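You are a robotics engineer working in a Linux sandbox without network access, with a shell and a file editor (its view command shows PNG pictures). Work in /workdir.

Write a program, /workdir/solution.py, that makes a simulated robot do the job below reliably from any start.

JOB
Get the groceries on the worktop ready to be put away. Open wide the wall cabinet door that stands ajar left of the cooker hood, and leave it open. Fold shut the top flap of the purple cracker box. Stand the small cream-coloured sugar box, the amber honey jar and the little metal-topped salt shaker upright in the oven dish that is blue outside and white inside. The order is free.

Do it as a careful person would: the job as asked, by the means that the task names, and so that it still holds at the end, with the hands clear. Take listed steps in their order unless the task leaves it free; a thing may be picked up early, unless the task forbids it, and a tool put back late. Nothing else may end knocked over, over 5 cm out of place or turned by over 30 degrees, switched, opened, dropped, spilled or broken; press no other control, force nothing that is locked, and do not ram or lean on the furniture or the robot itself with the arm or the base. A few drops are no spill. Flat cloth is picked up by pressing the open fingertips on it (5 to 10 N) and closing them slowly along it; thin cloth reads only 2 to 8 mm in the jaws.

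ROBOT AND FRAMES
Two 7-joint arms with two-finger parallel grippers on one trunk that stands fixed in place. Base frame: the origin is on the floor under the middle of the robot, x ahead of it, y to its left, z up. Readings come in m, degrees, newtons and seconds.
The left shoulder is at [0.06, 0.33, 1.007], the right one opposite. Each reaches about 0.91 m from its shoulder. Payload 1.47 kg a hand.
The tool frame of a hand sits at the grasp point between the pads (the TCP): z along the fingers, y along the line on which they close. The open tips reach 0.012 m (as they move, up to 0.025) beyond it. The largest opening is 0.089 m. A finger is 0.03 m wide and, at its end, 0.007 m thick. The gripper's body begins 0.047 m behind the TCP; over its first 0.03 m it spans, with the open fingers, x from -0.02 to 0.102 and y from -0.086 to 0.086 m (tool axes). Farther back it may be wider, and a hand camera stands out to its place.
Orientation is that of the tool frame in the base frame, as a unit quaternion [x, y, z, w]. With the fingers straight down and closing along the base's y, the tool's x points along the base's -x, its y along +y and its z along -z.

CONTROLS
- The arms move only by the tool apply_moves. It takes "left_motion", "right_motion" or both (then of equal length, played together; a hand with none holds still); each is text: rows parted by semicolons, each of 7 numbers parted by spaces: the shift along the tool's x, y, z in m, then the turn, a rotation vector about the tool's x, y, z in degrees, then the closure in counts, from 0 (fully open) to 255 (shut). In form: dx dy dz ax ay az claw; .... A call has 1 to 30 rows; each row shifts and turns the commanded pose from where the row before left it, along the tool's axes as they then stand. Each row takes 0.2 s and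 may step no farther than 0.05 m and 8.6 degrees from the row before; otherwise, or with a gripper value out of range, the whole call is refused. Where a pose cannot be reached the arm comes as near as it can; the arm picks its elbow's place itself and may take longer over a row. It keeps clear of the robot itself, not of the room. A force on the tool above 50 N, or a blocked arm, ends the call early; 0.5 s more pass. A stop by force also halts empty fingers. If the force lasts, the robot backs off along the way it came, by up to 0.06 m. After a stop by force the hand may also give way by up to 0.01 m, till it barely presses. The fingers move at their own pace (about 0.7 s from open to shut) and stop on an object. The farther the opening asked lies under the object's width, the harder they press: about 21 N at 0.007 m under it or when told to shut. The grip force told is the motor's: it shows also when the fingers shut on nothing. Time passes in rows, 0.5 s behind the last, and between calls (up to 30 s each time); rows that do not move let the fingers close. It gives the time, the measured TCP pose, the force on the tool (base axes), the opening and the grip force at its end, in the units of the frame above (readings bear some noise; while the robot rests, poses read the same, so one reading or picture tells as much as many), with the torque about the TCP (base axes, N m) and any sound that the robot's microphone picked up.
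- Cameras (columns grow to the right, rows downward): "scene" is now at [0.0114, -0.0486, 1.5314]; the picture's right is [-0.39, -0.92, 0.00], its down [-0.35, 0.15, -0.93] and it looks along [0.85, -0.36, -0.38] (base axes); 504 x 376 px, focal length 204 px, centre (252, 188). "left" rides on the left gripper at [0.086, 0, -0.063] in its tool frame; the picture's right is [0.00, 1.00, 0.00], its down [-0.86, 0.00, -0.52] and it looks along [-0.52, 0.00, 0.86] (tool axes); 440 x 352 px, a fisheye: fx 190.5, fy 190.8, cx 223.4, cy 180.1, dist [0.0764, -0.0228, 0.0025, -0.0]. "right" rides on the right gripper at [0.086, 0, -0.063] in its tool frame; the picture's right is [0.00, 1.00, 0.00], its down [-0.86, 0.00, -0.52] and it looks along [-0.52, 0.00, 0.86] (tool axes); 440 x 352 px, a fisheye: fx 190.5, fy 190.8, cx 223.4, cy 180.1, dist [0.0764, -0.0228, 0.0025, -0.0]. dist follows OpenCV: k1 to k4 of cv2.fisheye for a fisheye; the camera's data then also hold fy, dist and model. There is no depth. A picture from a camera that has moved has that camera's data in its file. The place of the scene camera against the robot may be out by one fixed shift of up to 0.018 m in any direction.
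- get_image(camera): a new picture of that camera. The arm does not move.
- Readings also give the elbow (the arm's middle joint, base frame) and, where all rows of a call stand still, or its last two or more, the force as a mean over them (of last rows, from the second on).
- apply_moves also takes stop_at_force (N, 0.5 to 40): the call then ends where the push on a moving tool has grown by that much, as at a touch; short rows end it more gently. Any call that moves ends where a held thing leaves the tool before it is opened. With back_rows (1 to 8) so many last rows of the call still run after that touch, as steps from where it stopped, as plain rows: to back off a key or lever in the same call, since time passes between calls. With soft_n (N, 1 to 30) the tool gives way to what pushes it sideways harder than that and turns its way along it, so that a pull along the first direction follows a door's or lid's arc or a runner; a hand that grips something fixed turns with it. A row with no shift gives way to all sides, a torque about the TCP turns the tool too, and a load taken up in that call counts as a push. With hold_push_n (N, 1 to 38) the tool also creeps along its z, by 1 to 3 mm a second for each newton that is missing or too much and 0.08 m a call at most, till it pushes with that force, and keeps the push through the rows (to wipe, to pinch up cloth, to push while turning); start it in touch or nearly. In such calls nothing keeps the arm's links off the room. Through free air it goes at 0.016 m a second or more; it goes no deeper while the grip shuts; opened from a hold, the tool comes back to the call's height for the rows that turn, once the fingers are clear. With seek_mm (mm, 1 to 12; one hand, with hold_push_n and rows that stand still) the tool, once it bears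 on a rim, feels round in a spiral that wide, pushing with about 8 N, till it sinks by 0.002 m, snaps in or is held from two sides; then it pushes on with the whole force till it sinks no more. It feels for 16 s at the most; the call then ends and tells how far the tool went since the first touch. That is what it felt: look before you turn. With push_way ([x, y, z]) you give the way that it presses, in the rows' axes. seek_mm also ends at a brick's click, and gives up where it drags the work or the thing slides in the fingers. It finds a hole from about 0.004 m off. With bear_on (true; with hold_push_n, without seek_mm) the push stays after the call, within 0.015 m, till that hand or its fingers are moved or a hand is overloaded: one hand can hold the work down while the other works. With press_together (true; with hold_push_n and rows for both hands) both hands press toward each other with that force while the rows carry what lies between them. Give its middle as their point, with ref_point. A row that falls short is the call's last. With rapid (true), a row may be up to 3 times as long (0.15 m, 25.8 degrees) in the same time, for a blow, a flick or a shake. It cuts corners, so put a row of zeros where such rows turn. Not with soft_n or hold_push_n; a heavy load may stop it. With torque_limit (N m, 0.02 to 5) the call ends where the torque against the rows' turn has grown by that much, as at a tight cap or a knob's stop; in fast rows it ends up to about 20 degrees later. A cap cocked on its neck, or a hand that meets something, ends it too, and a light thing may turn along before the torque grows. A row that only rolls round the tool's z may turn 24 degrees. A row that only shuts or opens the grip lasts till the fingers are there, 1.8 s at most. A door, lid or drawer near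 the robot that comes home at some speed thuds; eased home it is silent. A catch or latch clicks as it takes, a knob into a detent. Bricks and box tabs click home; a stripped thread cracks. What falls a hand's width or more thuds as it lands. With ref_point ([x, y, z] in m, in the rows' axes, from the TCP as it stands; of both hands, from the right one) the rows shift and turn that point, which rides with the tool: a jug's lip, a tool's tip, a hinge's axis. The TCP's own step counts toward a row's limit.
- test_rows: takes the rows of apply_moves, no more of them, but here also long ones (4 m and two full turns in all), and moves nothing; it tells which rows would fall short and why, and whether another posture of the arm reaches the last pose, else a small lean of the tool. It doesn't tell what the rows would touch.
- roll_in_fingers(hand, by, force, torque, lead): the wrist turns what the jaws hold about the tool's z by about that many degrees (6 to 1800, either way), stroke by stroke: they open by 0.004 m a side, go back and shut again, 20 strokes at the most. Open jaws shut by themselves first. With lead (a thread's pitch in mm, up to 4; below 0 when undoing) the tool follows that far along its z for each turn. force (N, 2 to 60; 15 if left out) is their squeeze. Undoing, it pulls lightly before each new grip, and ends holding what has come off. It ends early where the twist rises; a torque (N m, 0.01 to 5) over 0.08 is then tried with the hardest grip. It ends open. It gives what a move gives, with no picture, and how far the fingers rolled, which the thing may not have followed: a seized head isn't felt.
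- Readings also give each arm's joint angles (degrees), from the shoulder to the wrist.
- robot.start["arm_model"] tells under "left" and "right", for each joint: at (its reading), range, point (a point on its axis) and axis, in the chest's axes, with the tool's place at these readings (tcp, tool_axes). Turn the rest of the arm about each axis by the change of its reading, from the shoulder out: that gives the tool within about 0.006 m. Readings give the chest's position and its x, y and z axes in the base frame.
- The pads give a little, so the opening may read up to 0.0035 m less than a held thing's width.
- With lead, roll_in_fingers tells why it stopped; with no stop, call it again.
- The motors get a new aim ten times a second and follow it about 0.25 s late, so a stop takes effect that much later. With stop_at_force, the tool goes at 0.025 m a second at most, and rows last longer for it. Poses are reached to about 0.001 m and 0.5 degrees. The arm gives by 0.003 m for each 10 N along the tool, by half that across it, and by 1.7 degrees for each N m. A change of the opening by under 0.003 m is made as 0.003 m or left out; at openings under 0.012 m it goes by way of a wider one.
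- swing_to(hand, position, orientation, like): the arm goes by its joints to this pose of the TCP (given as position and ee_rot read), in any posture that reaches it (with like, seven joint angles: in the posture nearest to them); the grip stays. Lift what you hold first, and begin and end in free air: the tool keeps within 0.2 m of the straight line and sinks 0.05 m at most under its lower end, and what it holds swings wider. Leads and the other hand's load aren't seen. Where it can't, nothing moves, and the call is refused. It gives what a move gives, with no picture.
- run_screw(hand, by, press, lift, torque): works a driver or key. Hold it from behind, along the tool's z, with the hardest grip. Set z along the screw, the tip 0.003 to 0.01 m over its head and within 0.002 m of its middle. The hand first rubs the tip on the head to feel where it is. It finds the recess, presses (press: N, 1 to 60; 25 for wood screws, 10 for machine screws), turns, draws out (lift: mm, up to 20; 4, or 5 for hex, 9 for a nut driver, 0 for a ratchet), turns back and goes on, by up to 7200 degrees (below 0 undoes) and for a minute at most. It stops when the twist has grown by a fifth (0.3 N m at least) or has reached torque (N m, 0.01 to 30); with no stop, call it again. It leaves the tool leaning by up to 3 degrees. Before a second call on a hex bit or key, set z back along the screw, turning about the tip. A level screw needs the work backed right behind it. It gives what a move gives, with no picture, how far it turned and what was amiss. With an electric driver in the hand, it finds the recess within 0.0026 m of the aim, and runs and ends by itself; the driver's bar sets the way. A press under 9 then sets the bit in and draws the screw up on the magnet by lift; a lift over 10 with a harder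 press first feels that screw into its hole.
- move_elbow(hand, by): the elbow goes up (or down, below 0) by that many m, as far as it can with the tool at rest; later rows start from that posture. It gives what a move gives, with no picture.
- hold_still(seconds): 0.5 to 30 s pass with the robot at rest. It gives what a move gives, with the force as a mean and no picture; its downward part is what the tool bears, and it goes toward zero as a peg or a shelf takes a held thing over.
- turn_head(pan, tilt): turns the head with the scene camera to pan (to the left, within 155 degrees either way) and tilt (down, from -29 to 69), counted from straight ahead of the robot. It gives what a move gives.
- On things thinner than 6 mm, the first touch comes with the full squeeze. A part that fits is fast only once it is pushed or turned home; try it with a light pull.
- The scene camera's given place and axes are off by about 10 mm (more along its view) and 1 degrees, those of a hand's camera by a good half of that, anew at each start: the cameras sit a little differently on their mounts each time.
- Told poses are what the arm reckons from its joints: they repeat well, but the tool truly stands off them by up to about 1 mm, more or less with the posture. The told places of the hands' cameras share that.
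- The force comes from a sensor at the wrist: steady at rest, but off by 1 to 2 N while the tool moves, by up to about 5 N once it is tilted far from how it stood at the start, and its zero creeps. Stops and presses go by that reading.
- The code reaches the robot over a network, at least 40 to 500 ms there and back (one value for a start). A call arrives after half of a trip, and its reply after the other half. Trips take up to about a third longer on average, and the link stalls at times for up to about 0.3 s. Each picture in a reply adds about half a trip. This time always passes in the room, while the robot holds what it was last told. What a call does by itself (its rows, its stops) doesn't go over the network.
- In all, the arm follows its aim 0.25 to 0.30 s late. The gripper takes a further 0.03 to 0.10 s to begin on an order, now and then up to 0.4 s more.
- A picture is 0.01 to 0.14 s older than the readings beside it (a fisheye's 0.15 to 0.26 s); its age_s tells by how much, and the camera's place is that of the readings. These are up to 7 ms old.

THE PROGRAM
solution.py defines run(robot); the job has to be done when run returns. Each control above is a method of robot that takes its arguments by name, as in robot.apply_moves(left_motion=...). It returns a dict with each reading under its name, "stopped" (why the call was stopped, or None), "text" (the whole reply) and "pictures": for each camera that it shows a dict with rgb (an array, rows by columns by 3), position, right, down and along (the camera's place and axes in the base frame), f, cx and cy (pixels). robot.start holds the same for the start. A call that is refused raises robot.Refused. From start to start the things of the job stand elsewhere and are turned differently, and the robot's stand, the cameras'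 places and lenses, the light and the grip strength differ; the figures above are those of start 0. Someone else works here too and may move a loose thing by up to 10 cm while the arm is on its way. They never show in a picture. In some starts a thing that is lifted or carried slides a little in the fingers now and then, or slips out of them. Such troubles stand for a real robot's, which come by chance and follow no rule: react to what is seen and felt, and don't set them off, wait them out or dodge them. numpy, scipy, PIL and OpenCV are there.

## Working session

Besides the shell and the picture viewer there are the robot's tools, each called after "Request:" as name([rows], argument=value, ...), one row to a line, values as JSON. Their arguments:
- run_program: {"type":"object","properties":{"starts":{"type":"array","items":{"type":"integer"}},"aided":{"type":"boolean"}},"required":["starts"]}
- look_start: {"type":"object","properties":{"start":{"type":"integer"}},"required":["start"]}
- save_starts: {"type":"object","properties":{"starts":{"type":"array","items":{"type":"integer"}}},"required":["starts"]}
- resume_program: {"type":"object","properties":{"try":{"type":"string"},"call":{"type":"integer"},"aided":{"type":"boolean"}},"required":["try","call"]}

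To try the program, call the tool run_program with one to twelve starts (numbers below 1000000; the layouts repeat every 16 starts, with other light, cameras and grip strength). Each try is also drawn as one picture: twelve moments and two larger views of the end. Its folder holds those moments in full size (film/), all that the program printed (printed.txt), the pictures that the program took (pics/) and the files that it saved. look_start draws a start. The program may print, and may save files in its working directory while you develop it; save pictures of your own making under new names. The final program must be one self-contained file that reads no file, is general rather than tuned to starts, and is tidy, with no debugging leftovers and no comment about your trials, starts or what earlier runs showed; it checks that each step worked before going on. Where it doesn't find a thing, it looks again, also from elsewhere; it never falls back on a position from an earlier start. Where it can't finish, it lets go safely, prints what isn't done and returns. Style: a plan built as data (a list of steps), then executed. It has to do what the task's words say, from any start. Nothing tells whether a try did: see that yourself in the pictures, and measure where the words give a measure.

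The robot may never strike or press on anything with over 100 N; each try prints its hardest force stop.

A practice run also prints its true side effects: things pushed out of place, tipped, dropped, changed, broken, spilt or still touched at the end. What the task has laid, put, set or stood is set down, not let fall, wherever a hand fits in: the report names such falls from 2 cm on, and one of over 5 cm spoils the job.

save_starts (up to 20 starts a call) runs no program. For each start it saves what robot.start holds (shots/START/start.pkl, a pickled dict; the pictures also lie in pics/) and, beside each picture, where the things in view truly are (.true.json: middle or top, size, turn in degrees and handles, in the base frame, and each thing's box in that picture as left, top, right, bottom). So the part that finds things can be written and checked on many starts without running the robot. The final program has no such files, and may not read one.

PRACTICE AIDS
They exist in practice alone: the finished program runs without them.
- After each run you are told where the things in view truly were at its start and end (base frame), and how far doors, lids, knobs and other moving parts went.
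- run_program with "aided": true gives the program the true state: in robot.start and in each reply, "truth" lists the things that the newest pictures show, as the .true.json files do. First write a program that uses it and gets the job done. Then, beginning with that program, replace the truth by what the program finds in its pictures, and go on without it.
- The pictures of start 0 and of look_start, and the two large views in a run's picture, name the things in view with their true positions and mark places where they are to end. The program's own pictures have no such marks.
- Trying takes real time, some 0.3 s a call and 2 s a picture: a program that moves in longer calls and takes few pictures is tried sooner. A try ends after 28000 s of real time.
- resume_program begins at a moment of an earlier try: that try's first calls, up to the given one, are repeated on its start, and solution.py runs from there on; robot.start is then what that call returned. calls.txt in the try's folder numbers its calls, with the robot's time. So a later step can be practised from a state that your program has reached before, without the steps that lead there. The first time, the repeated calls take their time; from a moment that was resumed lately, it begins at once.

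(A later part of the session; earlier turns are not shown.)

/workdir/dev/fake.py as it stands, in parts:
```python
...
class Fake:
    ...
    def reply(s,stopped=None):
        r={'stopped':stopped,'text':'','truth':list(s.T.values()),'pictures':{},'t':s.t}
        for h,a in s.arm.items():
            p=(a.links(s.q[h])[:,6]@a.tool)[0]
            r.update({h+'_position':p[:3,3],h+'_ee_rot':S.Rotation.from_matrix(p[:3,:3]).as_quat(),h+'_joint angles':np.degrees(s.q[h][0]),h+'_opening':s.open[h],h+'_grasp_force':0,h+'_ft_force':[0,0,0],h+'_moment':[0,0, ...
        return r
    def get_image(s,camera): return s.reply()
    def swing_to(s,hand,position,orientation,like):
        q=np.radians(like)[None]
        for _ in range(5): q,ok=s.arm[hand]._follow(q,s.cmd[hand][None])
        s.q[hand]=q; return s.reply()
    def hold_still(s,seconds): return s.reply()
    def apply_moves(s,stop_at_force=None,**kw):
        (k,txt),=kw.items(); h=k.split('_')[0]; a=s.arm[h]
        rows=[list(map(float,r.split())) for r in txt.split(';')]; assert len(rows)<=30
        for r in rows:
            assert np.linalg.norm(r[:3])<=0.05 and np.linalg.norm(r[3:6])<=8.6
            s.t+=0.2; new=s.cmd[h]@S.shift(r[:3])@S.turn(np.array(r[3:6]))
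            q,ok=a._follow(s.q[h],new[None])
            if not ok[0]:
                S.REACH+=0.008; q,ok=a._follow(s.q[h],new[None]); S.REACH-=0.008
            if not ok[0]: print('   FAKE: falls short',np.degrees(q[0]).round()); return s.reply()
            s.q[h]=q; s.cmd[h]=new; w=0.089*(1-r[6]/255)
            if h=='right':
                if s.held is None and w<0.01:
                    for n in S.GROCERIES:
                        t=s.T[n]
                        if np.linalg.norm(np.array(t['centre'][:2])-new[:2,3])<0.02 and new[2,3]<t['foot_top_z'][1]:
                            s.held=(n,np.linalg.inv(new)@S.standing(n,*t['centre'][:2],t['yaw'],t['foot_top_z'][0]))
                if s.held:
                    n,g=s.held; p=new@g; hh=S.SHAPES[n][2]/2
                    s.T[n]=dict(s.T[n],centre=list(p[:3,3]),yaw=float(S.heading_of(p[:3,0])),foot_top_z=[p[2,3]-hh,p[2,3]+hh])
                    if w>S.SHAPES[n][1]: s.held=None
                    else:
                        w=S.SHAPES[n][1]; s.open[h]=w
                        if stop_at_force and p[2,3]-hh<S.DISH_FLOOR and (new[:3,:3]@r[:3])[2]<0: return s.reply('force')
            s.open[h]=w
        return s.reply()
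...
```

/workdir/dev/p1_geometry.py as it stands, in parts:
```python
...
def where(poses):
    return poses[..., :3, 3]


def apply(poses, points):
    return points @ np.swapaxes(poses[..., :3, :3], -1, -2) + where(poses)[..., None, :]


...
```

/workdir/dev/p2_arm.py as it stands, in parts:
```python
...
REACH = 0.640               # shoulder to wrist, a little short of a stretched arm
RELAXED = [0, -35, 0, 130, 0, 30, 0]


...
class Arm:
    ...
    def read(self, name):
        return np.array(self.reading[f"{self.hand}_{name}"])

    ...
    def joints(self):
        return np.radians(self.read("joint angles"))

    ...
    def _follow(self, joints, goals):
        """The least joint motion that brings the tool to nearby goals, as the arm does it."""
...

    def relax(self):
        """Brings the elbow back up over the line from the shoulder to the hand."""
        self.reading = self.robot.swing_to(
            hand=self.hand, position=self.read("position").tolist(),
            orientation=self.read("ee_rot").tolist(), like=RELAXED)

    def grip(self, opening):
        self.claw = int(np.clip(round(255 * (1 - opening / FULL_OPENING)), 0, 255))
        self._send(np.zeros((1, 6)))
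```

```bash
cd /workdir; python3 - <<'EOF'
import re
p='dev/p2_arm.py'; s=open(p).read()
s=s.replace('RELAXED = [0, -35, 0, 130, 0, 30, 0]\n','')
a=s.index('    def relax(self):'); b=s.index('    def grip(self')
s=s[:a]+'''    def relax(self):
        """Brings the elbow back up over the line from the shoulder to the hand."""
        for _ in range(3):
            if abs(self.joints[2]) > np.radians(12):
                self.reading = self.robot.move_elbow(hand=self.hand, by=0.25)

'''+s[b:]
open(p,'w').write(s)
p='dev/fake.py'; s=open(p).read()
a=s.index('    def swing_to'); b=s.index('    def hold_still')
s=s[:a]+'''    def move_elbow(s,hand,by):
        a=s.arm[hand]; q=s.q[hand]
        ez=lambda q:S.apply(a.links(q)[:,2],a.points[3:4])[:,0,2]
        for _ in range(60):
            links=a.links(q)[0]; tool=links[6]@a.tool
            ax=np.einsum('jab,jb->ja',links[:,:3,:3],a.axes); pt=np.einsum('jab,jb->ja',links[:,:3,:3],a.points)+links[:,:3,3]
            n=np.linalg.svd(np.concatenate([np.cross(ax,tool[:3,3]-pt),ax],1).T)[2][-1]*0.04
            c,ok=a._follow(np.vstack([q+n,q-n]),np.stack([s.cmd[hand]]*2)); z=np.where(ok,ez(c),-1)
            if z.max()<ez(q)[0]+2e-4: break
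            q=c[z.argmax()][None]
        s.q[hand]=q; s.t+=1.5; return s.reply()
'''+s[b:]
s=s.replace("""            if not ok[0]:
                S.REACH+=0.008; q,ok=a._follow(s.q[h],new[None]); S.REACH-=0.008
            if not ok[0]: print('   FAKE: falls short',np.degrees(q[0]).round()); return s.reply()""",
"""            if not ok[0]:
                S.REACH+=0.008; q,ok=a._follow(q,new[None]); q,ok=a._follow(q,new[None]); S.REACH-=0.008
            if not ok[0]: print('   FAKE: falls short',np.degrees(s.q[h][0]).round(),np.degrees(q[0]).round(),new[:3,3],new[:3,2]); return s.reply()""")
open(p,'w').write(s)
EOF
cat dev/p1_geometry.py dev/p2_arm.py dev/p3_planning.py dev/p5_steps_aided.py > solution.py; python3 dev/fake.py 0 7 11 1 12 14 2>&1 | grep -v -e grip -e lifted -e carried -e ' open' -e down -e 'truth moved' | cut -c1-200
```

```text
===== 0
flap touch False [-0.    -0.    -0.012] [0 0 0]
  relax [ -66.  -28.   33.  100. -131.  -55.  141.] [ -25.1099  -19.9743   13.9859   96.1742 -162.4122  -46.3709  165.3567] 4.5 None
salt shaker plan 0.2s (np.float64(0.0179), array([ 0.8187, -0.0286, -0.5736]))
  place 0.018546863561492734 [ 0.6888 -0.0387  0.968 ]
  relax [ -65.  -28.   33.  100. -132.  -55.  141.] [ -25.3968  -20.0015   14.1435   96.1876 -162.2089  -46.3976  165.1911] 4.5 None
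honey jar plan 0.6s (np.float64(0.0147), array([ 0.7044,  0.0616, -0.7071]))
  place 0.007669264739523321 [ 0.6959 -0.1148  0.9735]
  relax [ -24.  -20.   13.   96. -163.  -46.  166.] [ -23.932   -19.8661   13.3525   96.1185 -163.2579  -46.2621  166.0566] 4.5 None
sugar box plan 0.0s None
Traceback (most recent call last):
  File "/workdir/dev/fake.py", line 65, in <module>
    try: S.run(Fake(layout(int(st))))
         ~~~~~^^^^^^^^^^^^^^^^^^^^^^^
  File "/workdir/solution.py", line 690, in run
    job.stand(n, tr)
    ~~~~~~~~~^^^^^^^
  File "/workdir/solution.py", line 624, in stand
    grasp = transfer.grasp
            ^^^^^^^^^^^^^^
AttributeError: 'NoneType' object has no attribute 'grasp'
```

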